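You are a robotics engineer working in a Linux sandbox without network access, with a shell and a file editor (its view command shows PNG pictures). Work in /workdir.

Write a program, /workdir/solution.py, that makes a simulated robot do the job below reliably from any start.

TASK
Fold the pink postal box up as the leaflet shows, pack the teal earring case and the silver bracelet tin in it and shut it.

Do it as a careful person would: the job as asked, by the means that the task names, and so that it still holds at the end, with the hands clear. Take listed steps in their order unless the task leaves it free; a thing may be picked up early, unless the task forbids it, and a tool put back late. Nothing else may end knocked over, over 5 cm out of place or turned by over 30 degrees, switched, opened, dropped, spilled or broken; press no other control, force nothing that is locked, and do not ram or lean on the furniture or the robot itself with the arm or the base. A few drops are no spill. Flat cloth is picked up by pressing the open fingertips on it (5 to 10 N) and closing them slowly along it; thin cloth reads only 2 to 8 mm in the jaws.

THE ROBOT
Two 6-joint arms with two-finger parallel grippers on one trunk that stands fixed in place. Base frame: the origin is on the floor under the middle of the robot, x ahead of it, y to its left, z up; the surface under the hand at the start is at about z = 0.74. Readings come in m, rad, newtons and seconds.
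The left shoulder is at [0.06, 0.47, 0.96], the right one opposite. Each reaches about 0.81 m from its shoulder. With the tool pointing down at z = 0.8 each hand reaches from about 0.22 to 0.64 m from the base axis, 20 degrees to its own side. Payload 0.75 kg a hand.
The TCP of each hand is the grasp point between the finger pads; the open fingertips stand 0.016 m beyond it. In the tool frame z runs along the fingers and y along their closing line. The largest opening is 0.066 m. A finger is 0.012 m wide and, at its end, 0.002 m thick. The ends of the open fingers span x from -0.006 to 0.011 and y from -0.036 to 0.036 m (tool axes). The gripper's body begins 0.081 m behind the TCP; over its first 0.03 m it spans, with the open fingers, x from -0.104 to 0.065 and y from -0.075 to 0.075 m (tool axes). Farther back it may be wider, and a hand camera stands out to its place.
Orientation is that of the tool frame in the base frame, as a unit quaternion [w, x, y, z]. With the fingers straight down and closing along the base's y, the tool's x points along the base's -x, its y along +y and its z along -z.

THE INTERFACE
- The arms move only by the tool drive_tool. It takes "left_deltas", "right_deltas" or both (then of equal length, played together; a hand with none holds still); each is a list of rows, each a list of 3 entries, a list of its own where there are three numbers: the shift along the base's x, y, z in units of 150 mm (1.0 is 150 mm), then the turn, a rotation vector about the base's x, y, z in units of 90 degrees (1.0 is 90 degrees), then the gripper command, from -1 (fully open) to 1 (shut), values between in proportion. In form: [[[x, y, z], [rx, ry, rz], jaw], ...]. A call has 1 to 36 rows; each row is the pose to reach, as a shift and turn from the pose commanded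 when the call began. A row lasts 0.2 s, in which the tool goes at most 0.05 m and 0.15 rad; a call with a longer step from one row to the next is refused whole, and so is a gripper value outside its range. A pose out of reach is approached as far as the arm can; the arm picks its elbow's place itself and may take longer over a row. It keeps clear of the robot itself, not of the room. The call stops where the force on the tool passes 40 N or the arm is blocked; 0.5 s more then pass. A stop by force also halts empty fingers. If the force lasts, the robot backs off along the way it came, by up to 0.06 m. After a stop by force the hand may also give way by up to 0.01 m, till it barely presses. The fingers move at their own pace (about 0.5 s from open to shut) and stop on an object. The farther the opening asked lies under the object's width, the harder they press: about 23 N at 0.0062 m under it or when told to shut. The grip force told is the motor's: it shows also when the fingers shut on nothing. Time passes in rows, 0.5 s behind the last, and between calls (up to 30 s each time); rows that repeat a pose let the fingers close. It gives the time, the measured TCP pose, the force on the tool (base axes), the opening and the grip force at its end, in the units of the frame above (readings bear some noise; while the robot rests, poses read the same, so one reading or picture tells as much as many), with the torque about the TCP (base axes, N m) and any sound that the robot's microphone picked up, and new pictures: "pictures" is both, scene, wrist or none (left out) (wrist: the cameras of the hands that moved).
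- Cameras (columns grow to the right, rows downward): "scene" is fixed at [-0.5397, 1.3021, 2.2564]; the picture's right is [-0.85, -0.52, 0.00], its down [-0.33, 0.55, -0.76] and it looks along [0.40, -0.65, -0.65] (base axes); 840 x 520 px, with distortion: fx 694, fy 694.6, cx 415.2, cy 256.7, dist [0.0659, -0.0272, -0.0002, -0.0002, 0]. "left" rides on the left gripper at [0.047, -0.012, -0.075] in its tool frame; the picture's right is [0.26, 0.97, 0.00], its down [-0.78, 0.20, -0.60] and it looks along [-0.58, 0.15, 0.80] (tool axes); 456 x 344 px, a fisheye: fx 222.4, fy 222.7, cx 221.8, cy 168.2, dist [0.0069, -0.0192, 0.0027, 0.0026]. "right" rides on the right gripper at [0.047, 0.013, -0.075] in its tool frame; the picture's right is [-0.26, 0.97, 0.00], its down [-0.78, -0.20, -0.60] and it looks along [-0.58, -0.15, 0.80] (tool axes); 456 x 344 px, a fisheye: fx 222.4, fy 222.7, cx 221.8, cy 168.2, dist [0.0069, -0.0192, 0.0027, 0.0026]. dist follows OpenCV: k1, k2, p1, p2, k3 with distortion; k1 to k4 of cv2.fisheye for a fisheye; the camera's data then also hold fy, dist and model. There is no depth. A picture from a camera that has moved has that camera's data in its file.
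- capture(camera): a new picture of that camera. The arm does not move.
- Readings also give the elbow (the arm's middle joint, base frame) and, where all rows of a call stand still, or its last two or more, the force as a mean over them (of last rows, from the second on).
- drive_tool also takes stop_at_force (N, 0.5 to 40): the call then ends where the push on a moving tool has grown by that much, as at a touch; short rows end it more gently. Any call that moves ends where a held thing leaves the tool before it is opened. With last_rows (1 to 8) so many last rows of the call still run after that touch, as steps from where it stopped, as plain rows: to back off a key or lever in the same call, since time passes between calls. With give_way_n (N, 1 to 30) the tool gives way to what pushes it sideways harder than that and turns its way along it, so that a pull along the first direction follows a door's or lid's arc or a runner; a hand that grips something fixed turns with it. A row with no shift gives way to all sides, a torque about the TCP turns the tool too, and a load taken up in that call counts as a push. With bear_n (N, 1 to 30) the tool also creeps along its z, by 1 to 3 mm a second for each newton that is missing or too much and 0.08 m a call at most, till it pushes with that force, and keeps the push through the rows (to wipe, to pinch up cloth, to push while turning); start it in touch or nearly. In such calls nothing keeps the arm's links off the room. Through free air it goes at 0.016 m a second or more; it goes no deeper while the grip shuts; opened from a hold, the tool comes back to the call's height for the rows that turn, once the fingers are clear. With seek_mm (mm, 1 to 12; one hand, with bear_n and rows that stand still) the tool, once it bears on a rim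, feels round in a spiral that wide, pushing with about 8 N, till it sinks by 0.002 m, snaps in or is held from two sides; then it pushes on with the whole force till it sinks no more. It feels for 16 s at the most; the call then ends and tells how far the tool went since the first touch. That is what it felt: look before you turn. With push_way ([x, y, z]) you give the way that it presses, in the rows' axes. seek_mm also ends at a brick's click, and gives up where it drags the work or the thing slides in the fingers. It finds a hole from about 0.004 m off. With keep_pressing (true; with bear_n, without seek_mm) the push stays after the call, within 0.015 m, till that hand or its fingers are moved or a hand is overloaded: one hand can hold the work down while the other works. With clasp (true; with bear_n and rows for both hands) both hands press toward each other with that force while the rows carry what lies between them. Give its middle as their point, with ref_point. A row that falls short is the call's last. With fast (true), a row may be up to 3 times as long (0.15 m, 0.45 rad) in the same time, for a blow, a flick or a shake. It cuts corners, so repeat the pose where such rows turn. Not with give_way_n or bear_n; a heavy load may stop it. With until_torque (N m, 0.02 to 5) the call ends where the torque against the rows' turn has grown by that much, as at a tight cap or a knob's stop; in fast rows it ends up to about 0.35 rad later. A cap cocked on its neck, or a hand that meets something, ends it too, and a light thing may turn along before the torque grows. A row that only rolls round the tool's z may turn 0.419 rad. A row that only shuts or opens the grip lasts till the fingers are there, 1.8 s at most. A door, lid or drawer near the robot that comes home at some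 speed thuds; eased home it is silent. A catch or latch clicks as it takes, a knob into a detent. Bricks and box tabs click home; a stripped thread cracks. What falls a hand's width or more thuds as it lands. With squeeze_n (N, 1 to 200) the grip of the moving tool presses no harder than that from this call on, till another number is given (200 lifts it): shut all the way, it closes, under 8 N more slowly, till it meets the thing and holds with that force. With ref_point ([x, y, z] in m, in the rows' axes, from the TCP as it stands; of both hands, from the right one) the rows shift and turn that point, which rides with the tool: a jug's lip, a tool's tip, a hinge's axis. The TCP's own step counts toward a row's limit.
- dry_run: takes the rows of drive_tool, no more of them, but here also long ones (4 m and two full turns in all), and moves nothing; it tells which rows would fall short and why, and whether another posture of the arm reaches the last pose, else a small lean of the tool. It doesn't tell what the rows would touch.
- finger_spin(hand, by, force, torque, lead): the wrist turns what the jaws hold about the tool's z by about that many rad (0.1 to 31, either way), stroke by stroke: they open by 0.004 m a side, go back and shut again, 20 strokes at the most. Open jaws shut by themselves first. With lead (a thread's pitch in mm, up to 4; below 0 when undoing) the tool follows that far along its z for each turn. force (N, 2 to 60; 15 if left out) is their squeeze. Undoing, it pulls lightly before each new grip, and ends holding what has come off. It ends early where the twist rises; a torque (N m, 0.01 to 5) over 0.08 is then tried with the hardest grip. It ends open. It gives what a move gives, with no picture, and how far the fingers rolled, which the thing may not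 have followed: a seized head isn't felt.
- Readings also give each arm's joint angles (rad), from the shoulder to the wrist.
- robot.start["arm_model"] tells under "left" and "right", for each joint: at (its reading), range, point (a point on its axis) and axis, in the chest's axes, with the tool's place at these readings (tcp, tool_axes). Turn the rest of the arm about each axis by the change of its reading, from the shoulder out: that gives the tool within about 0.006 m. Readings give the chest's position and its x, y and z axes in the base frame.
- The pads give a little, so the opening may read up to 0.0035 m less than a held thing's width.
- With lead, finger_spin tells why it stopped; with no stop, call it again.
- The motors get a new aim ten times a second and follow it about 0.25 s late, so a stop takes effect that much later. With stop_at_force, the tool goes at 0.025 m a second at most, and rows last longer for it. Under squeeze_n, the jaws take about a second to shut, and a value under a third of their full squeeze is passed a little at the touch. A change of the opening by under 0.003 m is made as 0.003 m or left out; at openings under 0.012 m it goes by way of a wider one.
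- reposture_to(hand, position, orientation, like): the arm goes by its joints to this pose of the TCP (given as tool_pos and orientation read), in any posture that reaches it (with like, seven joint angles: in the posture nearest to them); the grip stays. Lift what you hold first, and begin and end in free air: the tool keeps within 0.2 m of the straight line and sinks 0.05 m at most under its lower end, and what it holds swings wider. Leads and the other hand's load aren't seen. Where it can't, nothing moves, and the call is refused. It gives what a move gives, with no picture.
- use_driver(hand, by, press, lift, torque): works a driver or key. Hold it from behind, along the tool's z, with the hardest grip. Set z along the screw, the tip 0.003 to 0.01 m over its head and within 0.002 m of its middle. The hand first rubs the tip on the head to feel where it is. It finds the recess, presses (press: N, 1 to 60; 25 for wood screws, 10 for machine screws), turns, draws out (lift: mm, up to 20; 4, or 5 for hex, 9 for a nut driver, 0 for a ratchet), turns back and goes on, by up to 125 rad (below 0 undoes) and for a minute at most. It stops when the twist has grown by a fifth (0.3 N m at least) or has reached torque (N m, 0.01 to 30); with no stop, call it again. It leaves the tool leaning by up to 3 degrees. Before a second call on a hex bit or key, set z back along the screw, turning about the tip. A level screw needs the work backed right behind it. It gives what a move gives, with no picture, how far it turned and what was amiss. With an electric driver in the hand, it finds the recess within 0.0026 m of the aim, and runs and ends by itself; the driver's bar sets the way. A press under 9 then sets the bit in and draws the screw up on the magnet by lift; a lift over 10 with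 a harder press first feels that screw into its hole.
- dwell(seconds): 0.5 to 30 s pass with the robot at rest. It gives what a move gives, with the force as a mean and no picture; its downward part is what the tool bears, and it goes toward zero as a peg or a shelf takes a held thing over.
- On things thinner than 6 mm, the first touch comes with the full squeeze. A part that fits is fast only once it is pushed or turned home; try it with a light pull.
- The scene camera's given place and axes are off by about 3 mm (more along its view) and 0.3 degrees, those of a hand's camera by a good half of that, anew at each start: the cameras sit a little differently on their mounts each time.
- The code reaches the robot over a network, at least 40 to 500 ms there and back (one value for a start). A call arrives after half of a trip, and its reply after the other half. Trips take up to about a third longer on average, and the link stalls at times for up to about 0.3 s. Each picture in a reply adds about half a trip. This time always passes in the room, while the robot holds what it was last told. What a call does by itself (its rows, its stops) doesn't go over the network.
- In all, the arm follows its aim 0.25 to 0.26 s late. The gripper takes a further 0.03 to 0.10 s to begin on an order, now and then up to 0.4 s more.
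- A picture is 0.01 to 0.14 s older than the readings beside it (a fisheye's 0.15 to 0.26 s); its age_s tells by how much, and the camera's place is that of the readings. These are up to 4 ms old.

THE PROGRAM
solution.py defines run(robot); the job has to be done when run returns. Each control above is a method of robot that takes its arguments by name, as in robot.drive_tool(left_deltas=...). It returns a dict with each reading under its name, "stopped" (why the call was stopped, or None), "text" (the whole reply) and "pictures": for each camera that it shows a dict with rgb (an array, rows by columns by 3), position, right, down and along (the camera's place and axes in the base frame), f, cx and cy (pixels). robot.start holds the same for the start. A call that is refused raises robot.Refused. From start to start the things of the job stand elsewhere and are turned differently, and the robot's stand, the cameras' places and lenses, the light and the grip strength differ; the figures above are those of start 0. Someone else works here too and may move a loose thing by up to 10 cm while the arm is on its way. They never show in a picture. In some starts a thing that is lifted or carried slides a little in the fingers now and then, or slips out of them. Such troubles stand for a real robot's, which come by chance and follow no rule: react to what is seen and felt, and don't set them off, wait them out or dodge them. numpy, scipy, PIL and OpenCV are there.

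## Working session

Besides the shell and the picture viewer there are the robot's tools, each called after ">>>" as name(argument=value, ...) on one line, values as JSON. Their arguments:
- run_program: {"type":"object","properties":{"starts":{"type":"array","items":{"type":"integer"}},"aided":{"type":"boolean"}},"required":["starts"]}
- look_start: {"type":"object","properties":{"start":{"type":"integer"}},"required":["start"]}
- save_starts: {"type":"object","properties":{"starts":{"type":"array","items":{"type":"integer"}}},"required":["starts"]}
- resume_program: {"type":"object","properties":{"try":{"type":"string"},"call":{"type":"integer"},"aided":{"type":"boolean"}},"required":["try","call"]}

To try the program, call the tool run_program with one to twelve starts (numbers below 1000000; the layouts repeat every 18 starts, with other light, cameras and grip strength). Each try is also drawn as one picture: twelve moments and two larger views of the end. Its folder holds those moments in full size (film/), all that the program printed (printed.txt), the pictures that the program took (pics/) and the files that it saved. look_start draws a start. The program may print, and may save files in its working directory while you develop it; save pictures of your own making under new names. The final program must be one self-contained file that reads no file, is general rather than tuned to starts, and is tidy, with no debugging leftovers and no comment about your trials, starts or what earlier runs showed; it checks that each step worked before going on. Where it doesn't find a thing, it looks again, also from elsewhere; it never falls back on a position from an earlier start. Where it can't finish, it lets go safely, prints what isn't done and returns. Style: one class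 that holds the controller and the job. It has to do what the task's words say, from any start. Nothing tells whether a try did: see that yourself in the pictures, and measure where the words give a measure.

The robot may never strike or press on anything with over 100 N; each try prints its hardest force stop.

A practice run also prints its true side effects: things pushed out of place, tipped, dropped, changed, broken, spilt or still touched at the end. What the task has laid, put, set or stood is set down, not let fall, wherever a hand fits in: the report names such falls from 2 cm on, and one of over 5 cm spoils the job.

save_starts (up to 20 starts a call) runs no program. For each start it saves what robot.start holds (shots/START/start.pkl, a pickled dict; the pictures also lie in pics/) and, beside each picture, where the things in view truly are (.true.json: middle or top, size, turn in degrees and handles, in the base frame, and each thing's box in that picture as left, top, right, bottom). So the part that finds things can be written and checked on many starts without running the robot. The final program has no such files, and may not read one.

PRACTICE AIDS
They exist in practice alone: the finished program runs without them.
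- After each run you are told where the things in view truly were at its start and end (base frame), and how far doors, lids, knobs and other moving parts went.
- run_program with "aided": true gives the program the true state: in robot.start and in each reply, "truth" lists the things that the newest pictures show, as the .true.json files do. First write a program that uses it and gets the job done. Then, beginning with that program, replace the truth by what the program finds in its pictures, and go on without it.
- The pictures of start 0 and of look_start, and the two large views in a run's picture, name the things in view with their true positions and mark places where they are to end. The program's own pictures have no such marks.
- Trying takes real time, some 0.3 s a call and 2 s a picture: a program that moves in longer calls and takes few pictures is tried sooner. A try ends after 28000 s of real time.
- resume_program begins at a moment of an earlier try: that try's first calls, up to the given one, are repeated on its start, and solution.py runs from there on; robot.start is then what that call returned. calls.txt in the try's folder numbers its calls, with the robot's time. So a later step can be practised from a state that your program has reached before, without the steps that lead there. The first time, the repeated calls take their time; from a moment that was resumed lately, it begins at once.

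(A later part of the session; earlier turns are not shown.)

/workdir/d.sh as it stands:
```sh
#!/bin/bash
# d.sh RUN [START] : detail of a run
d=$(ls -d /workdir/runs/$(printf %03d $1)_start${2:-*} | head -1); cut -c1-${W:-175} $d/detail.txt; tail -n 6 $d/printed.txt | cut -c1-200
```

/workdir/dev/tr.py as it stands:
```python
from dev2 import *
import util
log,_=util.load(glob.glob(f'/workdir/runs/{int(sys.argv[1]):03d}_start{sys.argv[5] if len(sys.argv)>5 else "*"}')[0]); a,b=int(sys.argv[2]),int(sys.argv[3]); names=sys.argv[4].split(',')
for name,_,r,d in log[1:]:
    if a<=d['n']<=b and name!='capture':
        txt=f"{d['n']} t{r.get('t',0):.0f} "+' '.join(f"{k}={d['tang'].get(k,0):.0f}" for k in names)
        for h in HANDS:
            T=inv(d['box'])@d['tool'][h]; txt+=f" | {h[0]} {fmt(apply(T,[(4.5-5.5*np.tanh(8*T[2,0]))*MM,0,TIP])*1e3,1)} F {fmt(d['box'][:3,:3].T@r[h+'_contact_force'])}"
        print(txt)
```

>>> run_program(starts=[0,1,4,10], aided=true)

```text
start 0: the program ran to its end; ended at 616 s after 217 calls; force stops 0; side effects: none; picture: runs/062_start0/film.png
truly, at the start (base frame, m): pink postal box middle [0.348, 0.068, 0.741], turned 156.0 degrees; teal earring case middle [0.464, -0.348, 0.757], turned 91.0 degrees; pink postal box inside top [0.347, 0.067, 0.743], turned 156.0 degrees; silver bracelet tin middle [0.374, -0.34, 0.757], turned 85.0 degrees; pink postal box back wall middle [0.311, -0.014, 0.741], turned to -0.0 degrees (shut 90.0, open 0.0); pink postal box front wall middle [0.385, 0.151, 0.741], turned to -0.0 degrees (shut 90.0, open 0.0); pink postal box left side middle [0.453, 0.021, 0.741], turned to -0.0 degrees (shut 90.0, open 0.0); pink postal box right side middle [0.243, 0.116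, 0.741], turned to -0.0 degrees (shut 90.0, open 0.0); pink postal box wall top middle [0.399, 0.181, 0.741], turned to -0.0 degrees (shut 90.0, open 0.0); pink postal box left back ear middle [0.417, -0.059, 0.741], turned to 0.0 degrees (shut 90.0, open 0.0); pink postal box right back ear middle [0.207, 0.036, 0.741], turned to 0.0 degrees (shut 90.0, open 0.0); pink postal box left front ear middle [0.489, 0.101, 0.741], turned to -0.0 degrees (shut 90.0, open 0.0); pink postal box right front ear middle [0.279, 0.196, 0.741], turned to -0.0 degrees (shut 90.0, open 0.0); pink postal box inner wall middle [0.412, 0.21, 0.741], turned to -0.0 degrees (shut 90.0, open 0.0); pink postal box lid middle [0.275, -0.092, 0.741], turned to -0.0 degrees (shut 90.0, open 0.0); grey order pad middle [0.419, -0.344, 0.744], turned 85.0 degrees
truly, at the end (base frame, m): pink postal box middle [0.391, 0.115, 0.741], turned 168.0 degrees; teal earring case middle [0.464, -0.348, 0.757], turned 91.0 degrees; pink postal box inside top [0.391, 0.114, 0.743], turned 168.0 degrees; silver bracelet tin middle [0.374, -0.34, 0.757], turned 85.0 degrees; grey order pad middle [0.419, -0.344, 0.744], turned 85.0 degrees; pink postal box right front ear middle [0.306, 0.219, 0.768], turned to -30.6 degrees (shut 90.0, open 0.0); pink postal box inner wall middle [0.424, 0.267, 0.742], turned to -0.0 degrees (shut 90.0, open 0.0); pink postal box wall top middle [0.417, 0.236, 0.742], turned to 0.0 degrees (shut 90.0, open 0.0); pink postal box front wall middle [0.41, 0.204, 0.742], turned to 0.0 degrees (shut 90.0, open 0.0); pink postal box right side middle [0.303, 0.134, 0.77], turned to 82.2 degrees (shut 90.0, open 0.0); pink postal box left front ear middle [0.505, 0.178, 0.77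], turned to -22.3 degrees (shut 90.0, open 0.0); pink postal box lid flap middle [0.337, -0.136, 0.742], turned to 0.0 degrees (shut 90.0, open 0.0)
truly, parts that move: pink postal box back wall turns from 90 (shut) to 0 (open) degrees: -0 at the start, -0 to 0.4 on the way, 0 at the end; pink postal box front wall turns from 90 (shut) to 0 (open) degrees: -0 at the start, -0 to 0.1 on the way, 0 at the end; pink postal box left side turns from 90 (shut) to 0 (open) degrees: -0 at the start, -0.1 to 152.7 on the way, 88.4 at the end; pink postal box right side turns from 90 (shut) to 0 (open) degrees: -0 at the start, -0.1 to 157.2 on the way, 82.2 at the end; pink postal box wall top turns from 90 (shut) to 0 (open) degrees: -0 at the start, -0 to -0 on the way, 0 at the end; pink postal box left back ear turns from 90 (shut) to 0 (open) degrees: 0 at the start, -50.6 to 0.3 on the way, -23 at the end; pink postal box right back ear turns from 90 (shut) to 0 (open) degrees: 0 at the start, -64.6 to 0.2 on the way, -30.6 at the end; pink postal box left front ear turns from 90 (shut) to 0 (open) degrees: -0 at the start, -48.8 to 0.1 on the way, -22.3 at the end
turning an ear in: the hand does not get to its place
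turning an ear in: the hand does not get to its place
turning an ear in: the hand does not get to its place
turning an ear in: the hand does not get to its place
turning an ear in: the hand does not get to its place
Given up: turning an ear in did not work. Not done: turning an ear in, turning an ear in, turning an ear in, turning an ear in, creasing the inner wall, raising the front wall, locking the inner wall, raising a wing, raising a wing, raising the flap, raising the back wall, packing the earring case, packing the bracelet tin, shutting the lid

start 1: the program ran to its end; ended at 2063 s after 994 calls; force stops 0; side effects: none; picture: runs/062_start1/film.png
truly, at the start (base frame, m): pink postal box middle [0.433, 0.057, 0.741], turned -162.0 degrees; teal earring case middle [0.404, -0.387, 0.757], turned 26.0 degrees; pink postal box inside top [0.433, 0.056, 0.743], turned -162.0 degrees; silver bracelet tin middle [0.373, -0.303, 0.757], turned 20.0 degrees; pink postal box right side middle [0.323, 0.022, 0.741], turned to -0.0 degrees (shut 90.0, open 0.0); pink postal box right front ear middle [0.296, 0.105, 0.741], turned to -0.0 degrees (shut 90.0, open 0.0); pink postal box front wall middle [0.405, 0.144, 0.741], turned to -0.0 degrees (shut 90.0, open 0.0); pink postal box right back ear middle [0.349, -0.061, 0.741], turned to 0.0 degrees (shut 90.0, open 0.0); pink postal box wall top middle [0.395, 0.175, 0.741], turned to -0.0 degrees (shut 90.0, open 0.0); pink postal box back wall middle [0.46, -0.029, 0.741], turned to -0.0 degrees (shut 90.0, open 0.0); grey order pad middle [0.388, -0.345, 0.744], turned 20.0 degrees; pink postal box inner wall middle [0.386, 0.205, 0.741], turned to -0.0 degrees (shut 90.0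, open 0.0); pink postal box left side middle [0.543, 0.092, 0.741], turned to -0.0 degrees (shut 90.0, open 0.0); pink postal box right lid wing middle [0.389, -0.145, 0.741], turned to 0.0 degrees (shut 90.0, open 0.0); pink postal box left front ear middle [0.516, 0.176, 0.741], turned to -0.0 degrees (shut 90.0, open 0.0); pink postal box lid middle [0.486, -0.111, 0.741], turned to -0.0 degrees (shut 90.0, open 0.0)
truly, at the end (base frame, m): pink postal box middle [0.33, 0.071, 0.742], turned -143.0 degrees; teal earring case middle [0.404, -0.387, 0.757], turned 26.0 degrees; pink postal box inside top [0.331, 0.07, 0.743], turned -143.0 degrees; silver bracelet tin middle [0.373, -0.303, 0.757], turned 20.0 degrees; grey order pad middle [0.388, -0.345, 0.744], turned 20.0 degrees; pink postal box wall top middle [0.295, 0.118, 0.8], turned to 82.3 degrees (shut 90.0, open 0.0); pink postal box front wall middle [0.293, 0.121, 0.771], turned to 89.6 degrees (shut 90.0, open 0.0); pink postal box inner wall middle [0.297, 0.115, 0.772], turned to 96.9 degrees (shut 90.0, open 0.0); pink postal box right lid wing middle [0.372, -0.121, 0.762], turned to 91.4 degrees (shut 90.0, open 0.0); pink postal box left side middle [0.4, 0.123, 0.771], turned to 88.9 degrees (shut 90.0, open 0.0)
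truly, parts that move: pink postal box right side turns from 90 (shut) to 0 (open) degrees: -0 at the start, -0.1 to 148.8 on the way, 88.8 at the end; pink postal box right front ear turns from 90 (shut) to 0 (open) degrees: -0 at the start, -34.4 to 147.6 on the way, 89.6 at the end; pink postal box front wall turns from 90 (shut) to 0 (open) degrees: -0 at the start, -0.1 to 90.7 on the way, 89.6 at the end; pink postal box right back ear turns from 90 (shut) to 0 (open) degrees: 0 at the start, -34.4 to 152.8 on the way, 84.1 at the end; pink postal box wall top turns from 90 (shut) to 0 (open) degrees: -0 at the start, -0.8 to 155.4 on the way, 82.3 at the end; pink postal box back wall turns from 90 (shut) to 0 (open) degrees: -0 at the start, -1 to 0.2 on the way, -0 at the end; pink postal box inner wall turns from 90 (shut) to 0 (open) degrees: -0 at the start, -9.2 to 109.7 on the way, 96.9 at the end; pink postal box left side turns from 90 (shut) to 0 (open) degrees: -0 at the start, -0.1 to 147.2 on the way, 88.9 at the end
creasing the inner wall: the flap does not come up
creasing the inner wall: the box is not where it was
creasing the inner wall: the flap does not come up
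raising the flap: the flap does not come up
raising the flap: the flap does not come up
raising the flap: the flap does not come up
raising the flap: the flap does not come up
raising the flap: the flap does not come up
Given up: raising the flap did not work. Not done: raising the flap, raising the back wall, packing the earring case, packing the bracelet tin, shutting the lid

start 4: the program ran to its end; ended at 994 s after 418 calls; force stops 1, the hardest at 40 N; side effects: none; picture: runs/062_start4/film.png
truly, at the start (base frame, m): pink postal box middle [0.321, 0.15, 0.741], turned -161.0 degrees; teal earring case middle [0.659, -0.179, 0.757], turned 65.0 degrees; pink postal box inside top [0.322, 0.148, 0.743], turned -161.0 degrees; silver bracelet tin middle [0.583, -0.132, 0.757], turned 59.0 degrees; pink postal box back wall middle [0.351, 0.064, 0.741], turned to -0.0 degrees (shut 90.0, open 0.0); pink postal box front wall middle [0.292, 0.235, 0.741], turned to -0.0 degrees (shut 90.0, open 0.0); pink postal box left side middle [0.431, 0.188, 0.741], turned to -0.0 degrees (shut 90.0, open 0.0); pink postal box right side middle [0.212, 0.112, 0.741], turned to -0.0 degrees (shut 90.0, open 0.0); pink postal box wall top middle [0.281, 0.266, 0.741], turned to -0.0 degrees (shut 90.0, open 0.0); pink postal box left back ear middle [0.459, 0.105, 0.741], turned to 0.0 degrees (shut 90.0, open 0.0); pink postal box right back ear middle [0.241, 0.029, 0.741], turned to 0.0 degrees (shut 90.0, open 0.0); pink postal box left front ear middle [0.402, 0.27, 0.741], turned to -0.0 degrees (shut 90.0, open 0.0); pink postal box right front ear middle [0.184, 0.195, 0.741], turned to -0.0 degrees (shut 90.0, open 0.0); pink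 postal box lid middle [0.379, -0.017, 0.741], turned to -0.0 degrees (shut 90.0, open 0.0); pink postal box inner wall middle [0.271, 0.296, 0.741], turned to -0.0 degrees (shut 90.0, open 0.0); pink postal box left lid wing middle [0.477, 0.014, 0.741], turned to 0.0 degrees (shut 90.0, open 0.0)
truly, at the end (base frame, m): pink postal box middle [0.388, 0.093, 0.742], turned 35.0 degrees; teal earring case middle [0.659, -0.179, 0.757], turned 65.0 degrees; pink postal box inside top [0.387, 0.095, 0.743], turned 35.0 degrees; silver bracelet tin middle [0.583, -0.132, 0.757], turned 59.0 degrees; pink postal box lid flap middle [0.243, 0.305, 0.742], turned to -0.5 degrees (shut 90.0, open 0.0); pink postal box right lid wing middle [0.372, 0.299, 0.742], turned to 0.5 degrees (shut 90.0, open 0.0); pink postal box lid middle [0.289, 0.239, 0.742], turned to 0.1 degrees (shut 90.0, open 0.0); leaflet middle [0.592, 0.387, 0.873], turned -34.0 degrees; pink postal box right back ear middle [0.404, 0.177, 0.773], turned to 85.1 degrees (shut 90.0, open 0.0); pink postal box back wall middle [0.337, 0.168, 0.742], turned to 0.0 degrees (shut 90.0, open 0.0); pink postal box left lid wing middle [0.202, 0.183, 0.742], turned to 0.7 degrees (shut 90.0, open 0.0); pink postal box left back ear middle [0.28, 0.101, 0.782], turned to 71.6 degrees (shut 90.0, open 0.0); pink postal box right side middle [0.462, 0.144, 0.771], turned to 84.5 degrees (shut 90.0, open 0.0)
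truly, parts that move: pink postal box back wall turns from 90 (shut) to 0 (open) degrees: -0 at the start, -0.9 to 0.8 on the way, 0 at the end; pink postal box front wall turns from 90 (shut) to 0 (open) degrees: -0 at the start, -0.1 to 0.8 on the way, 0 at the end; pink postal box left side turns from 90 (shut) to 0 (open) degrees: -0 at the start, -0.2 to 158.3 on the way, 47.9 at the end; pink postal box right side turns from 90 (shut) to 0 (open) degrees: -0 at the start, -0.1 to 148.4 on the way, 84.5 at the end; pink postal box wall top turns from 90 (shut) to 0 (open) degrees: -0 at the start, -0 to -0 on the way, -0 at the end; pink postal box left back ear turns from 90 (shut) to 0 (open) degrees: 0 at the start, -69 to 144 on the way, 71.6 at the end; pink postal box right back ear turns from 90 (shut) to 0 (open) degrees: 0 at the start, -33.5 to 154.8 on the way, 85.1 at the end; pink postal box left front ear turns from 90 (shut) to 0 (open) degrees: -0 at the start, -65.8 to 0.1 on the way, -4.5 at the end
raising a side: the flap does not come up
turning an ear in: stopped in row 3 (left hand): the force on the tool passed its limit at 40 N (the readings are from after the stop); the commanded pose is now the measured one
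turning an ear in: the hand does not get to its place
turning an ear in: the box is not where it was
Given up: turning an ear in did not work. Not done: turning an ear in, turning an ear in, creasing the inner wall, raising the front wall, locking the inner wall, raising a wing, raising a wing, raising the flap, raising the back wall, packing the earring case, packing the bracelet tin, shutting the lid

start 10: the program ran to its end; ended at 1296 s after 507 calls; force stops 0; side effects: none; picture: runs/062_start10/film.png
truly, at the start (base frame, m): pink postal box middle [0.374, 0.208, 0.741], turned -169.0 degrees; teal earring case middle [0.648, -0.132, 0.757], turned 81.0 degrees; pink postal box inside top [0.374, 0.207, 0.743], turned -169.0 degrees; silver bracelet tin middle [0.562, -0.108, 0.757], turned 75.0 degrees; leaflet middle [0.628, 0.37, 0.873], turned -62.0 degrees; pink postal box left front ear middle [0.47, 0.317, 0.741], turned to -0.0 degrees (shut 90.0, open 0.0); pink postal box lid flap middle [0.424, -0.044, 0.741], turned to -0.0 degrees (shut 90.0, open 0.0); pink postal box wall top middle [0.35, 0.329, 0.741], turned to -0.0 degrees (shut 90.0, open 0.0); pink postal box right lid wing middle [0.308, 0.012, 0.741], turned to 0.0 degrees (shut 90.0, open 0.0); pink postal box front wall middle [0.356, 0.297, 0.741], turned to -0.0 degrees (shut 90.0, open 0.0); pink postal box inner wall middle [0.343, 0.36, 0.741], turned to -0.0 degrees (shut 90.0, open 0.0); pink postal box left side middle [0.487, 0.231, 0.741], turned to -0.0 degrees (shut 90.0, open 0.0); pink postal box lid middle [0.408, 0.035, 0.741], turned to -0.0 degrees (shut 90.0, open 0.0); pink postal box right back ear middle [0.278, 0.1, 0.741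], turned to 0.0 degrees (shut 90.0, open 0.0); pink postal box back wall middle [0.392, 0.119, 0.741], turned to -0.0 degrees (shut 90.0, open 0.0); pink postal box left back ear middle [0.504, 0.145, 0.741], turned to 0.0 degrees (shut 90.0, open 0.0)
truly, at the end (base frame, m): pink postal box middle [0.362, 0.099, 0.742], turned 118.0 degrees; teal earring case middle [0.647, -0.136, 0.757], turned 83.0 degrees; pink postal box inside top [0.36, 0.098, 0.743], turned 118.0 degrees; silver bracelet tin middle [0.56, -0.115, 0.757], turned 77.0 degrees; pink postal box right front ear middle [0.388, 0.187, 0.776], turned to 76.2 degrees (shut 90.0, open 0.0); pink postal box right side middle [0.317, 0.18, 0.77], turned to 77.3 degrees (shut 90.0, open 0.0); leaflet middle [0.634, 0.376, 0.873], turned -60.0 degrees; pink postal box right back ear middle [0.278, 0.126, 0.776], turned to 84.6 degrees (shut 90.0, open 0.0); pink postal box inner wall middle [0.487, 0.166, 0.786], turned to 1.3 degrees (shut 90.0, open 0.0); pink postal box wall top middle [0.466, 0.155, 0.764], turned to 21.1 degrees (shut 90.0, open 0.0)
truly, parts that move: pink postal box left front ear turns from 90 (shut) to 0 (open) degrees: -0 at the start, -31.2 to 150.5 on the way, 82.3 at the end; pink postal box lid flap turns from 90 (shut) to 0 (open) degrees: -0 at the start, -0 to 0.2 on the way, 0.2 at the end; pink postal box wall top turns from 90 (shut) to 0 (open) degrees: -0 at the start, -0.7 to 41.1 on the way, 21.1 at the end; pink postal box right lid wing turns from 90 (shut) to 0 (open) degrees: 0 at the start, 0 to 0.2 on the way, 0.1 at the end; pink postal box front wall turns from 90 (shut) to 0 (open) degrees: -0 at the start, -0.3 to 28.3 on the way, 20.6 at the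 end; pink postal box inner wall turns from 90 (shut) to 0 (open) degrees: -0 at the start, -3.8 to 14.9 on the way, 1.3 at the end; pink postal box left side turns from 90 (shut) to 0 (open) degrees: -0 at the start, -0.1 to 147.8 on the way, 81.3 at the end; pink postal box lid turns from 90 (shut) to 0 (open) degrees: -0 at the start, -0.6 to 0.3 on the way, -0.2 at the end
creasing the inner wall: the flap does not come up
creasing the inner wall: the flap does not come up
Given up: creasing the inner wall did not work. Not done: creasing the inner wall, raising the front wall, locking the inner wall, raising a wing, raising a wing, raising the flap, raising the back wall, packing the earring case, packing the bracelet tin, shutting the lid
```

```bash
cd /workdir; ./d.sh 62 0 | head -70
```

```text
  sight l 0.97 66
  sight r 0.00 0
  sight l 0.93 147
  sight r 0.86 98
  sight l 0.94 132
  sight r 0.88 112
  sight l 0.92 77
  sight r 0.97 94
calib #6 rms 0.36 box -2,-4,0,-0.1 l -0.2,-0.1,-0.0,1.2,-0.4,-2.0 r -0.1,-0.2,0.1,0.2,0.6,-1.1
pad 0.420,-0.340 0.64 leaflet 0.557,-0.084,-87 0.62
  sight l 0.88 112
  sight l 0.92 138
  sight l 0.85 84
  sight l 0.83 129
  sight l 0.90 112
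  sight l 0.92 111
  sight l 0.93 140
  sight r 0.92 138
  sight r 0.89 127
  sight r 0.87 145
  sight r 0.79 89
  sight r 0.92 154
  sight r 0.90 142
  sight r 0.97 120
  sight l 0.91 135
still [[-0.286  0.737]] lllllllrrrrrrr
calib #25 rms 0.61 box 0,-0,0,-0.2 l -0.3,-0.4,0.2,1.7,-0.4,-2.4 r -0.2,-0.2,-0.4,0.2,1.1,-1.3
pad 0.415,-0.340 0.66 leaflet 0.550,-0.084,-87 0.62
== raising a side #25 t=123 real=52
slide #25 left 0.0 by -0.02,0.03,0
  look #26 l sh 0.89 n 56 err 0,-1,-0,0.1 
  inspect #35  sh 0.94 n 275 err -0,1,0,0.0 
plan left 4.1 at 0.33,0.09,156
  stroke 20,10,30,1 hold 30,39 z 0.2,-0.3,-0.9
  look #38 r sh 0.91 n 49 err 1,3,0,-0.2 
  look #41 l sh 0.86 n 72 err -1,0,-0,-0.4 
  look #51 l sh 0.86 n 65 err -4,-1,0,-1.2 s-=26(16)!
    over  #55 box -4,-1,0,-1.2 s-=144 eB-=-20 eF-=-20 | l -52.6,-20.2,26.8 F -1,0,7 w66
    over  #58 box -4,-1,0,-1.2 s-=144 eB-=-23 eF-=-23 | l -51.9,-19.8,26.4 F -1,-1,7 w66
  inspect #65  sh 0.88 n 314 err 1,-0,0,-0.1 s-=83(83) eF-=-8(-8) eB-=-8(-8)
== raising a side #65 t=224 real=104
slide #65 left 0.0 by 0.06,-0.00,12
  look #68 l sh 0.96 n 74 err 1,-1,1,0.2 
  inspect #78  sh 0.86 n 356 err 0,-1,0,-0.2 
plan left 1.8 at 0.39,0.10,171
  stroke 40,10,30,-1 hold 49,-25 z -0.5,-0.4,-0.7
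  look #79 r sh 0.90 n 145 err 0,-1,-0,-0.7 
  look #83 l sh 0.74 n 75 err 2,0,-1,-0.5 
    over  #87 box 2,0,-1,-0.7 s-=149 eB-=-35 eF-=-35 | l -51.8,-41.2,24.5 F -2,-1,9 w66
    over  #90 box 2,0,-1,-0.6 s-=153 eB-=-51 eF-=-49 | l -50.9,-41.0,21.7 F 1,-1,11 w66
  inspect #97  sh 0.93 n 404 err 0,0,0,-0.2 s-=89(89) eF-=-23(-22) eB-=-22(-23)
== raising a side #97 t=309 real=149
plan left 3.6 at 0.39,0.10,171
  stroke 0,3,-45,1 hold -55,39 z -0.1,-0.4,-0.9
  look #98 r sh 0.87 n 94 err 0,-2,0,-0.3 
  look #103 l sh 0.81 n 65 err 2,-1,-1,-0.2 
  look #117 l sh 0.89 n 48 err 2,-1,-0,0.1 s+=14(14)
    over  #121 box 3,-2,-0,-0.1 s-=89 s+=151 eB-=-23 eB+=-44 eF-=-22 eF+=-44 | l 49.8,1.5,23.0 F 5,-2,9 w66
    over  #124 box 3,-3,-0,-0.0 s+=157 eB+=-65 eF+=-65 | l 47.4,-1.4,19.3 F 2,-1,6 w66
  inspect #131  sh 0.89 n 473 err 1,1,0,-0.2 s+=87(88) eF+=-30(-30) eB+=-29(-30)
== turning an ear in #131 t=380 real=189
plan right 0.1 at 0.39,0.09,170
  stroke 0,0,8,-1 hold -50,-30 z -0.1,0.2,-1.0
  look #132 l sh 0.91 n 101 err 1,0,0,0.2 
  look #135 r sh 0.80 n 101 err 1,-1,-0,-0.2 
RECOVER 138 None []
  inspect #147  sh 0.89 n 479 err 2,0,0,-0.1 eB+=-27(-29)
== turning an ear in #147 t=428 real=215
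plan right 1.3 at 0.38,0.09,171
  stroke 0,0,8,-1 hold -25,-30 z 0.1,0.1,-1.0
```

```bash
cd /workdir; ./d.sh 62 0 | tail -n +71 | head -30; cd dev; python3 tr.py 62 134 140 'side+,back ear+' 0; python3 viz.py 62 x 136 137 138 2>&1 | tail -3; cat viz.py
```

```text
  look #148 l sh 0.80 n 64 err 0,-0,-0,0.2 
  look #152 r sh 0.78 n 99 err 1,1,0,-0.2 
RECOVER 155 None []
  inspect #164  sh 0.89 n 453 err 1,1,0,-0.2 eB+=-28(-29)
== turning an ear in #164 t=472 real=238
plan right 1.1 at 0.38,0.10,170
  stroke 0,0,8,-1 hold -58,-34 z -0.2,0.1,-1.0
  look #165 l sh 0.91 n 84 err -2,1,-0,0.0 
  look #168 r sh 0.76 n 104 err 0,0,-0,-0.2 
RECOVER 171 None []
  inspect #180  sh 0.84 n 426 err 1,-1,0,-0.1 eB+=-27(-30)
== turning an ear in #180 t=516 real=260
plan right 1.4 at 0.38,0.11,170
  stroke 0,0,8,-1 hold -50,-30 z -0.1,0.2,-1.0
  look #182 l sh 0.83 n 97 err 1,1,-0,-0.2 
  look #185 r sh 0.83 n 108 err 1,1,0,-0.2 
RECOVER 188 None []
  inspect #196  sh 0.83 n 443 err 1,-0,0,-0.2 eB+=-28(-30)
== turning an ear in #196 t=566 real=284
plan right 1.4 at 0.39,0.11,169
  stroke 0,0,8,-1 hold -25,-30 z 0.1,0.1,-1.0
  look #197 l sh 0.78 n 62 err 1,-1,-0,0.2 
  look #200 r sh 0.74 n 99 err 1,0,0,-0.3 
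RECOVER 203 None []
  inspect #211  sh 0.81 n 439 err 1,0,0,-0.3 eB+=-30(-31)
RECOVER 211 None []
END 217 t 616.0 real 309
turning an ear in: the hand does not get to its place
turning an ear in: the hand does not get to its place
turning an ear in: the hand does not get to its place
134 t395 side+=88 back ear+=-30 | l -49.8,-31.6,2.3 F -4,4,11 | r 95.4,37.0,165.7 F -0,0,-0
135 t398 side+=88 back ear+=-30 | l -49.8,-31.6,2.3 F -5,2,11 | r 119.5,74.9,110.2 F -1,-4,-0
136 t400 side+=81 back ear+=-30 | l -49.4,-31.5,2.5 F -5,2,10 | r 125.4,73.8,54.7 F 3,3,14
137 t401 side+=81 back ear+=-30 | l -49.5,-31.9,2.5 F -4,3,10 | r 125.4,73.5,54.5 F 5,11,25
138 t402 side+=81 back ear+=-30 | l -49.5,-32.0,2.5 F -4,2,11 | r 125.2,73.7,54.7 F 8,16,27
139 t403 side+=81 back ear+=-30 | l -49.5,-31.9,2.7 F -1,0,1 | r 125.1,73.7,54.8 F 9,16,25
140 t404 side+=81 back ear+=-30 | l -49.5,-31.9,2.9 F 0,0,1 | r 125.2,73.9,55.2 F 1,-2,2
# usage: viz.py run views call call ...   views: letters of x (Y-Z), y (X-Z), z (top), p (oblique)
from dev2 import *
import util
def finger(s,w):
    sec=[(16,-1,10,2),(0,-3,12,5),(-20,-14,21,13),(-57,-28,31,25),(-75,-28,31,25)]
    return [np.array([(x,s*(w/2+y),z) for z,a,b,t in sec[i:i+2] for x in(a,b) for y in(0,t)])*MM for i in range(len(sec)-1)]
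def draw(e,view,size=(420,300),sc=1.15,c=(0,30,55)):
    _,_,r,d=e; im=np.full((size[1],size[0],3),255,np.uint8); B=inv(d['tpose'])
    V={'x':np.array([[0,1,0],[0,0,1],[1,0,0.]]),'y':np.array([[1,0,0],[0,0,1],[0,-1,0.]]),'z':np.array([[0,1,0],[-1,0,0],[0,0,1.]])}
    V['p']=turn(EX,35)@V['x']@turn(EZ,30)
    V=V[view]; c=np.array(c)*MM
    def uv(P): Q=(P-c)@V.T; return np.c_[size[0]/2+Q[:,0]*1000*sc,size[1]/2-Q[:,1]*1000*sc],Q[:,2].mean()
    polys=[]
    for n,F in panel_frames(d['tang']).items():
        O=OUTLINES[n]; P=np.vstack([apply(F,np.c_[O,np.full(len(O),z)]) for z in(-CARD/2,CARD/2)])
        polys.append((*uv(P),(255,150,170) if 'ear' not in n and 'wing' not in n else (250,200,90)))
    for h,col in(('left',(60,90,220)),('right',(40,170,60))):
        T=B@d['tool'][h]; w=r.get(h+'_grip_width',0.066)*1000 if h+'_grip_width' in r else d.get('w',{}).get(h,.066)*1000
        for s in(1,-1):
            for P in finger(s,w): polys.append((*uv(apply(T,P)),col))
        polys.append((*uv(apply(T,np.array(list(product((-38,30),(-75,75),(-81,-111))))*MM)),col))
    for u,z,col in sorted(polys,key=lambda p:p[1]):
        H=cv2.convexHull(np.int32(u*16)); o=im.copy(); cv2.fillConvexPoly(o,H,col,cv2.LINE_AA,4); im=cv2.addWeighted(o,.45,im,.55,0)
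        cv2.polylines(im,[H],True,tuple(int(x*.5) for x in col),1,cv2.LINE_AA,4)
    cv2.putText(im,f"{d['n']} {view}",(4,14),0,.5,(0,0,0),1,cv2.LINE_AA)
    return im
if __name__=='__main__':
    log,_=util.load(glob.glob(f'/workdir/runs/{int(sys.argv[1]):03d}_*')[0]); views=sys.argv[2]
    w={}
    for e in log[1:]:
        for h in HANDS:
            if h+'_grip_width' in e[2]: w[h]=e[2][h+'_grip_width']
        e[3]['w']=dict(w)
    E={e[3]['n']:e for e in log[1:]}; calls=[int(a) for a in sys.argv[3:] if ',' not in a]
    kw={}
    for a in sys.argv[3:]:
        if ',' in a: v=[float(x) for x in a.split(',')]; kw=dict(c=v[:3],sc=v[3])
    util.sheet('viz',[draw(E[n],v,**kw) for n in calls for v in views],cols=3 if len(views)!=2 else 4 if len(calls)>3 else 2)
```

```bash
cd /workdir; ./d.sh 62 1 | grep -v "sight\|^  stroke" | cut -c1-130 | head -150
```

```text
calib #6 rms 0.62 box 4,-7,0,0.1 l 0.5,-0.2,-0.2,-4.0,1.1,1.7 r 1.0,-0.0,-0.1,-2.1,-0.7,2.4
pad 0.390,-0.340 0.56 leaflet 0.662,-0.133,-90 0.66
still [[-0.427  0.468]] lllllllrrrrrrr
calib #24 rms 0.65 box -1,-3,0,0.2 l 1.2,-0.1,-0.8,-4.6,1.4,2.5 r 1.0,0.4,-0.5,-2.7,-0.6,2.7
pad 0.390,-0.340 0.57 leaflet 0.669,-0.140,-90 0.66
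== raising a side #24 t=111 real=48
plan left 2.1 at 0.43,0.06,198
  look #26 r sh 0.81 n 59 err -3,-5,0,0.3 
  look #31 l sh 0.89 n 91 err -2,-3,1,0.2 
  look #46 l sh 0.79 n 89 err -3,-2,2,0.3 s-=14(13)
    over  #50 box -3,-2,2,0.3 s-=144 eF-=-20 eB-=-20 | l -56.8,-21.2,26.7 F -5,0,6 w66
    over  #53 box -3,-2,2,0.3 s-=145 eF-=-23 eB-=-23 | l -55.6,-20.8,26.3 F -2,-3,7 w66
  inspect #60  sh 0.89 n 316 err -3,0,0,0.7 s-=84(83) eF-=-9(-8) eB-=-7(-8)
== raising a side #60 t=195 real=93
plan left 2.3 at 0.43,0.06,201
  look #61 r sh 0.91 n 105 err -3,-0,1,0.8 
  look #65 l sh 0.89 n 91 err -0,-4,0,0.2 
    over  #69 box -1,-4,0,0.1 s-=146 eF-=-28 eB-=-28 | l -56.3,-2.6,24.7 F -2,-3,9 w66
    over  #72 box -1,-4,0,0.1 eF-=-29 eB-=-29 | l -55.8,-1.0,24.3 F -5,1,9 w66
  inspect #79  sh 0.94 n 385 err -3,-4,0,0.3 s-=87(87) eF-=-14(-13) eB-=-12(-13)
== raising a side #79 t=241 real=120
plan right 3.8 at 0.43,0.06,201
  look #81 l sh 0.87 n 82 err -2,-2,-0,0.4 
  look #86 r sh 0.85 n 67 err -2,-3,-0,0.1 
  look #96 r sh 0.82 n 50 err -1,-1,-0,0.1 s+=15(10)!
    over  #100 box 2,2,-0,1.3 s+=147 eF+=-28 eB+=-28 s-=86 eF-=-13 eB-=-13 | r 48.1,17.6,27.3 F 5,0,9 w66
    over  #103 box 1,3,-0,1.2 s+=149 eF+=-34 eB+=-34 | r 46.8,22.3,26.1 F 1,1,8 w66
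  inspect #110  sh 0.87 n 408 err -2,-3,0,0.4 s+=84(85) eF+=-14(-14) eB+=-13(-14)
== turning an ear in #110 t=315 real=162
plan right 0.2 at 0.43,0.07,200
  look #111 l sh 0.88 n 98 err -2,-2,-0,0.6 
  look #116 r sh 0.92 n 75 err -0,-4,0,0.3 
    over  #121 box -0,-4,0,0.4 s+=85 eF+=-14 eB+=152 | r 72.3,27.0,41.4 F 5,4,0 w2
    over  #124 box -1,-3,0,0.3  | r 72.4,26.8,41.3 F 4,3,-1 w2
  inspect #132  sh 0.87 n 441 err -3,-2,0,0.2 eB+=83(85)
== turning an ear in #132 t=382 real=203
plan right 0.1 at 0.43,0.07,200
  look #134 l sh 0.93 n 101 err -1,-2,0,0.3 
  look #138 r sh 0.80 n 114 err -2,-3,1,0.1 
    over  #143 box -37,-0,1,-35.1 t1 s+=87 front=1 eB+=85 back=-1 | r 88.0,18.1,41.7 F -13,3,-3 w15
    over  #146 box -38,5,1,-37.8 t1  | r 87.6,14.5,41.2 F -15,0,-3 w14
  inspect #154  sh 0.89 n 453 err -2,-1,0,0.3 eB+=85(85)
== turning an ear in #154 t=448 real=246
plan right 1.2 at 0.41,0.08,215
  look #156 l sh 0.91 n 104 err -2,-2,-0,0.0 
  look #159 r sh 0.81 n 46 err -1,-3,1,-0.1 
    over  #166 box -2,-3,1,-0.0 s+=83 eF+=148 front=0 back=0 s-=85 | r 68.7,-27.7,39.5 F 11,8,-3 w2
    over  #169 box -2,-2,1,0.3  | r 68.4,-27.7,40.0 F -3,-2,-2 w2
  inspect #176  sh 0.87 n 493 err -2,-2,0,0.4 eF+=82(82)
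== turning an ear in #176 t=508 real=287
slide #176 left 0.0 by -0.06,-0.03,24
  look #178 l sh 0.91 n 164 err -3,-2,-0,0.0 
  inspect #188  sh 0.85 n 408 err -3,0,0,0.4 
plan left 0.7 at 0.36,0.05,239
  look #190 r sh 0.78 n 110 err -3,1,0,1.0 
  look #194 l sh 0.86 n 50 err -2,-0,0,0.6 
    over  #200 box -2,0,0,0.0 s+=86 eF+=82 s-=83 eB-=151 | l -78.8,29.5,38.7 F 3,13,1 w2
    over  #203 box -2,0,0,0.1  | l -78.4,29.5,38.6 F 2,6,0 w2
  inspect #211  sh 0.86 n 509 err -3,0,0,0.3 eB-=86(86)
== turning an ear in #211 t=599 real=340
plan left 0.1 at 0.35,0.05,239
  look #213 r sh 0.89 n 98 err -3,-1,0,0.2 
  look #216 l sh 0.92 n 115 err -3,-1,1,0.3 
    over  #222 box -3,-1,1,0.4 s-=85 eF-=146 eB-=86 | l -74.0,-30.5,40.5 F -0,-5,1 w2
    over  #225 box -3,-1,1,0.3  | l -73.2,-30.4,40.4 F -0,-1,-0 w2
  inspect #232  sh 0.78 n 427 err -4,2,0,-0.1 eF-=80(79)
== creasing the inner wall #232 t=661 real=381
plan left 8.0 at 0.36,0.05,239
  look #233 r sh 0.91 n 130 err -3,-0,0,0.6 
  look #236 l sh 0.78 n 81 err -5,-2,2,1.4 
  look #246 l sh 0.69 n 49 err -5,-2,2,1.5 top=-0(-0)
  look #257 l sh 0.70 n 47 err -5,-2,2,1.2 top=1(-0)
  look #267 l sh 0.66 n 45 err -4,-2,2,1.2 top=-0(-1)
  look #278 l sh 0.68 n 47 err -4,-3,2,0.9 top=0(-0)
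RECOVER 278 None []
  inspect #286  sh 0.88 n 409 err -3,1,0,0.2 top=3(-0)
== creasing the inner wall #286 t=755 real=437
plan left 8.5 at 0.35,0.04,238
  look #287 r sh 0.92 n 138 err -2,0,0,0.8 
  look #290 l sh 0.73 n 74 err -5,-2,1,1.7 
  look #302 l sh 0.77 n 48 err -5,-2,2,1.3 top=-1(-0)
  look #315 l sh 0.31 n 34 err -5,-2,2,1.2 top=30(10)!
RECOVER 315 None []
  inspect #323  sh 0.86 n 513 err -3,-0,0,0.5 top=1(-0)
== creasing the inner wall #323 t=824 real=474
plan left 6.0 at 0.36,0.03,237
  look #324 r sh 0.84 n 113 err -3,-3,0,0.5 
  look #329 l sh 0.66 n 76 err -5,-2,1,1.5 
  look #340 l sh 0.73 n 45 err -5,-2,2,1.4 top=-1(-0)
  look #352 l sh 0.67 n 43 err -5,-2,2,1.2 top=-1(-1)
  look #363 l sh 0.68 n 46 err -4,-2,2,1.4 top=1(-1)
  look #373 l sh 0.69 n 49 err -5,-2,2,1.1 top=1(-0)
RECOVER 373 None []
  inspect #381  sh 0.88 n 470 err -4,0,0,0.3 top=0(-0)
== creasing the inner wall #381 t=924 real=528
plan left 4.8 at 0.36,0.02,235
  look #383 r sh 0.89 n 122 err -2,1,0,0.7 
  look #386 l sh 0.69 n 92 err -3,0,2,0.6 
  look #397 l sh 0.73 n 57 err -5,-2,2,1.4 top=0(-0)
  look #407 l sh 0.71 n 59 err -5,-2,2,1.4 top=0(-0)
  look #417 l sh 0.75 n 61 err -5,-2,2,1.3 top=14(9)!
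    over  #421 box -5,-2,2,1.3 eF+=110 top=155 inner=20 eF-=110 | l -9.2,-77.9,9.3 F -0,2,4 w66
    over  #424 box -5,-2,2,1.3 s+=84 s-=84 | l -9.4,-75.4,9.3 F 1,2,4 w66
  inspect #431  sh 0.81 n 532 err -2,2,0,0.2 top=90(90) inner=9(9) eF-=82(85)
== raising the front wall #431 t=1019 real=584
plan left 0.2 at 0.36,0.01,233
  look #432 r sh 0.89 n 122 err -3,1,-0,-0.2 
  look #435 l sh 0.91 n 36 err -3,1,-0,-0.1 
  inspect #446  sh 0.78 n 603 err -3,-1,0,0.4 front=41(44) top=46(40)!
== locking the inner wall #446 t=1063 real=608
slide #446 left 0.0 by 0.02,0.03,-12
  look #449 l sh 0.85 n 129 err -2,-1,-1,0.4 
  inspect #459  sh 0.80 n 510 err -2,-1,0,0.6 top=44(41)
plan left 1.5 at 0.38,0.04,221
  look #461 r sh 0.86 n 181 err -2,0,-0,0.7 
  look #464 l sh 0.63 n 123 err -2,0,-1,0.3 
   >> 475 stopped in row 2 (left hand): the held thing left the tool; the commanded pose is now the measured one
  inspect #493  sh 0.88 n 496 err -2,-0,0,0.6 front=88(90) top=90(70)! inner=89(109)!
== raising a wing #493 t=1160 real=660
slide #493 left 0.0 by -0.04,0.03,-36
  look #495 l sh 0.87 n 62 err -3,-1,-0,0.1 
   >> 500 heard: click, click
  inspect #504  sh 0.82 n 545 err -2,-2,0,0.4 top=90(80)! inner=89(99)!
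plan right 0.5 at 0.35,0.07,185
  look #507 l sh 0.84 n 47 err -1,-4,0,0.3 
  look #512 r sh 0.72 n 60 err -0,-2,0,0.5 
  look #523 r sh 0.69 n 44 err -3,-6,-1,0.7 w-=16(12)
    over  #527 box 0,-8,-1,2.0 s+=89 eF+=90 front=90 top=80 inner=99 s-=90 eF-=90 w-=170 | r -51.7,190.8,8.7 F -3,-1,1 w66
    over  #530 box 0,-8,-1,2.1 w-=168 | r -52.2,188.8,9.7 F -4,-2,0 w66
  inspect #537  sh 0.85 n 541 err -2,-3,0,-0.0 top=90(81)! inner=90(99)! eF-=92(90) w-=97(97)
== raising a wing #537 t=1270 real=715
slide #537 left 0.0 by -0.02,-0.00,36
  look #539 l sh 0.88 n 68 err -2,-2,-0,0.1 
  inspect #548  sh 0.85 n 582 err -3,-1,0,0.2 top=90(81)! inner=90(98)! eF+=92(90) eF-=92(90)
plan right 0.6 at 0.34,0.06,215
  route #548 cost 4.2
  look #550 l sh 0.81 n 103 err -3,-1,0,0.1 
  look #554 r sh 0.76 n 144 err -3,-3,-0,-0.1 
  look #563 r sh 0.81 n 140 err -5,-1,2,-0.4 w+=15(14)
    over  #567 box -4,-0,2,-0.7 top=81 inner=98 w+=158 w-=97 | r 45.8,193.0,15.2 F -1,-1,1 w66
    over  #570 box -4,-0,2,-0.7 w+=160 | r 45.5,194.3,14.0 F -7,0,-0 w66
  inspect #578  sh 0.77 n 600 err -3,-1,0,0.2 top=90(81)! inner=90(98)! eF+=92(90) w+=92(92) eF-=92(90)
== raising the flap #578 t=1376 real=768
plan right 2.2 at 0.34,0.06,216
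  look #581 l sh 0.78 n 51 err -2,-3,0,-0.0 
  look #584 r sh 0.84 n 59 err -1,0,-1,0.6 
  look #601 r sh 0.91 n 41 err -1,-0,-1,0.6 flap=0(-0)
  look #619 r sh 0.86 n 41 err -1,-0,-1,0.7 flap=0(-0)
  look #635 r sh 0.88 n 41 err -1,0,-1,0.6 flap=1(-0)
  look #652 r sh 0.88 n 40 err -1,-0,-1,0.5 flap=1(-0)
```

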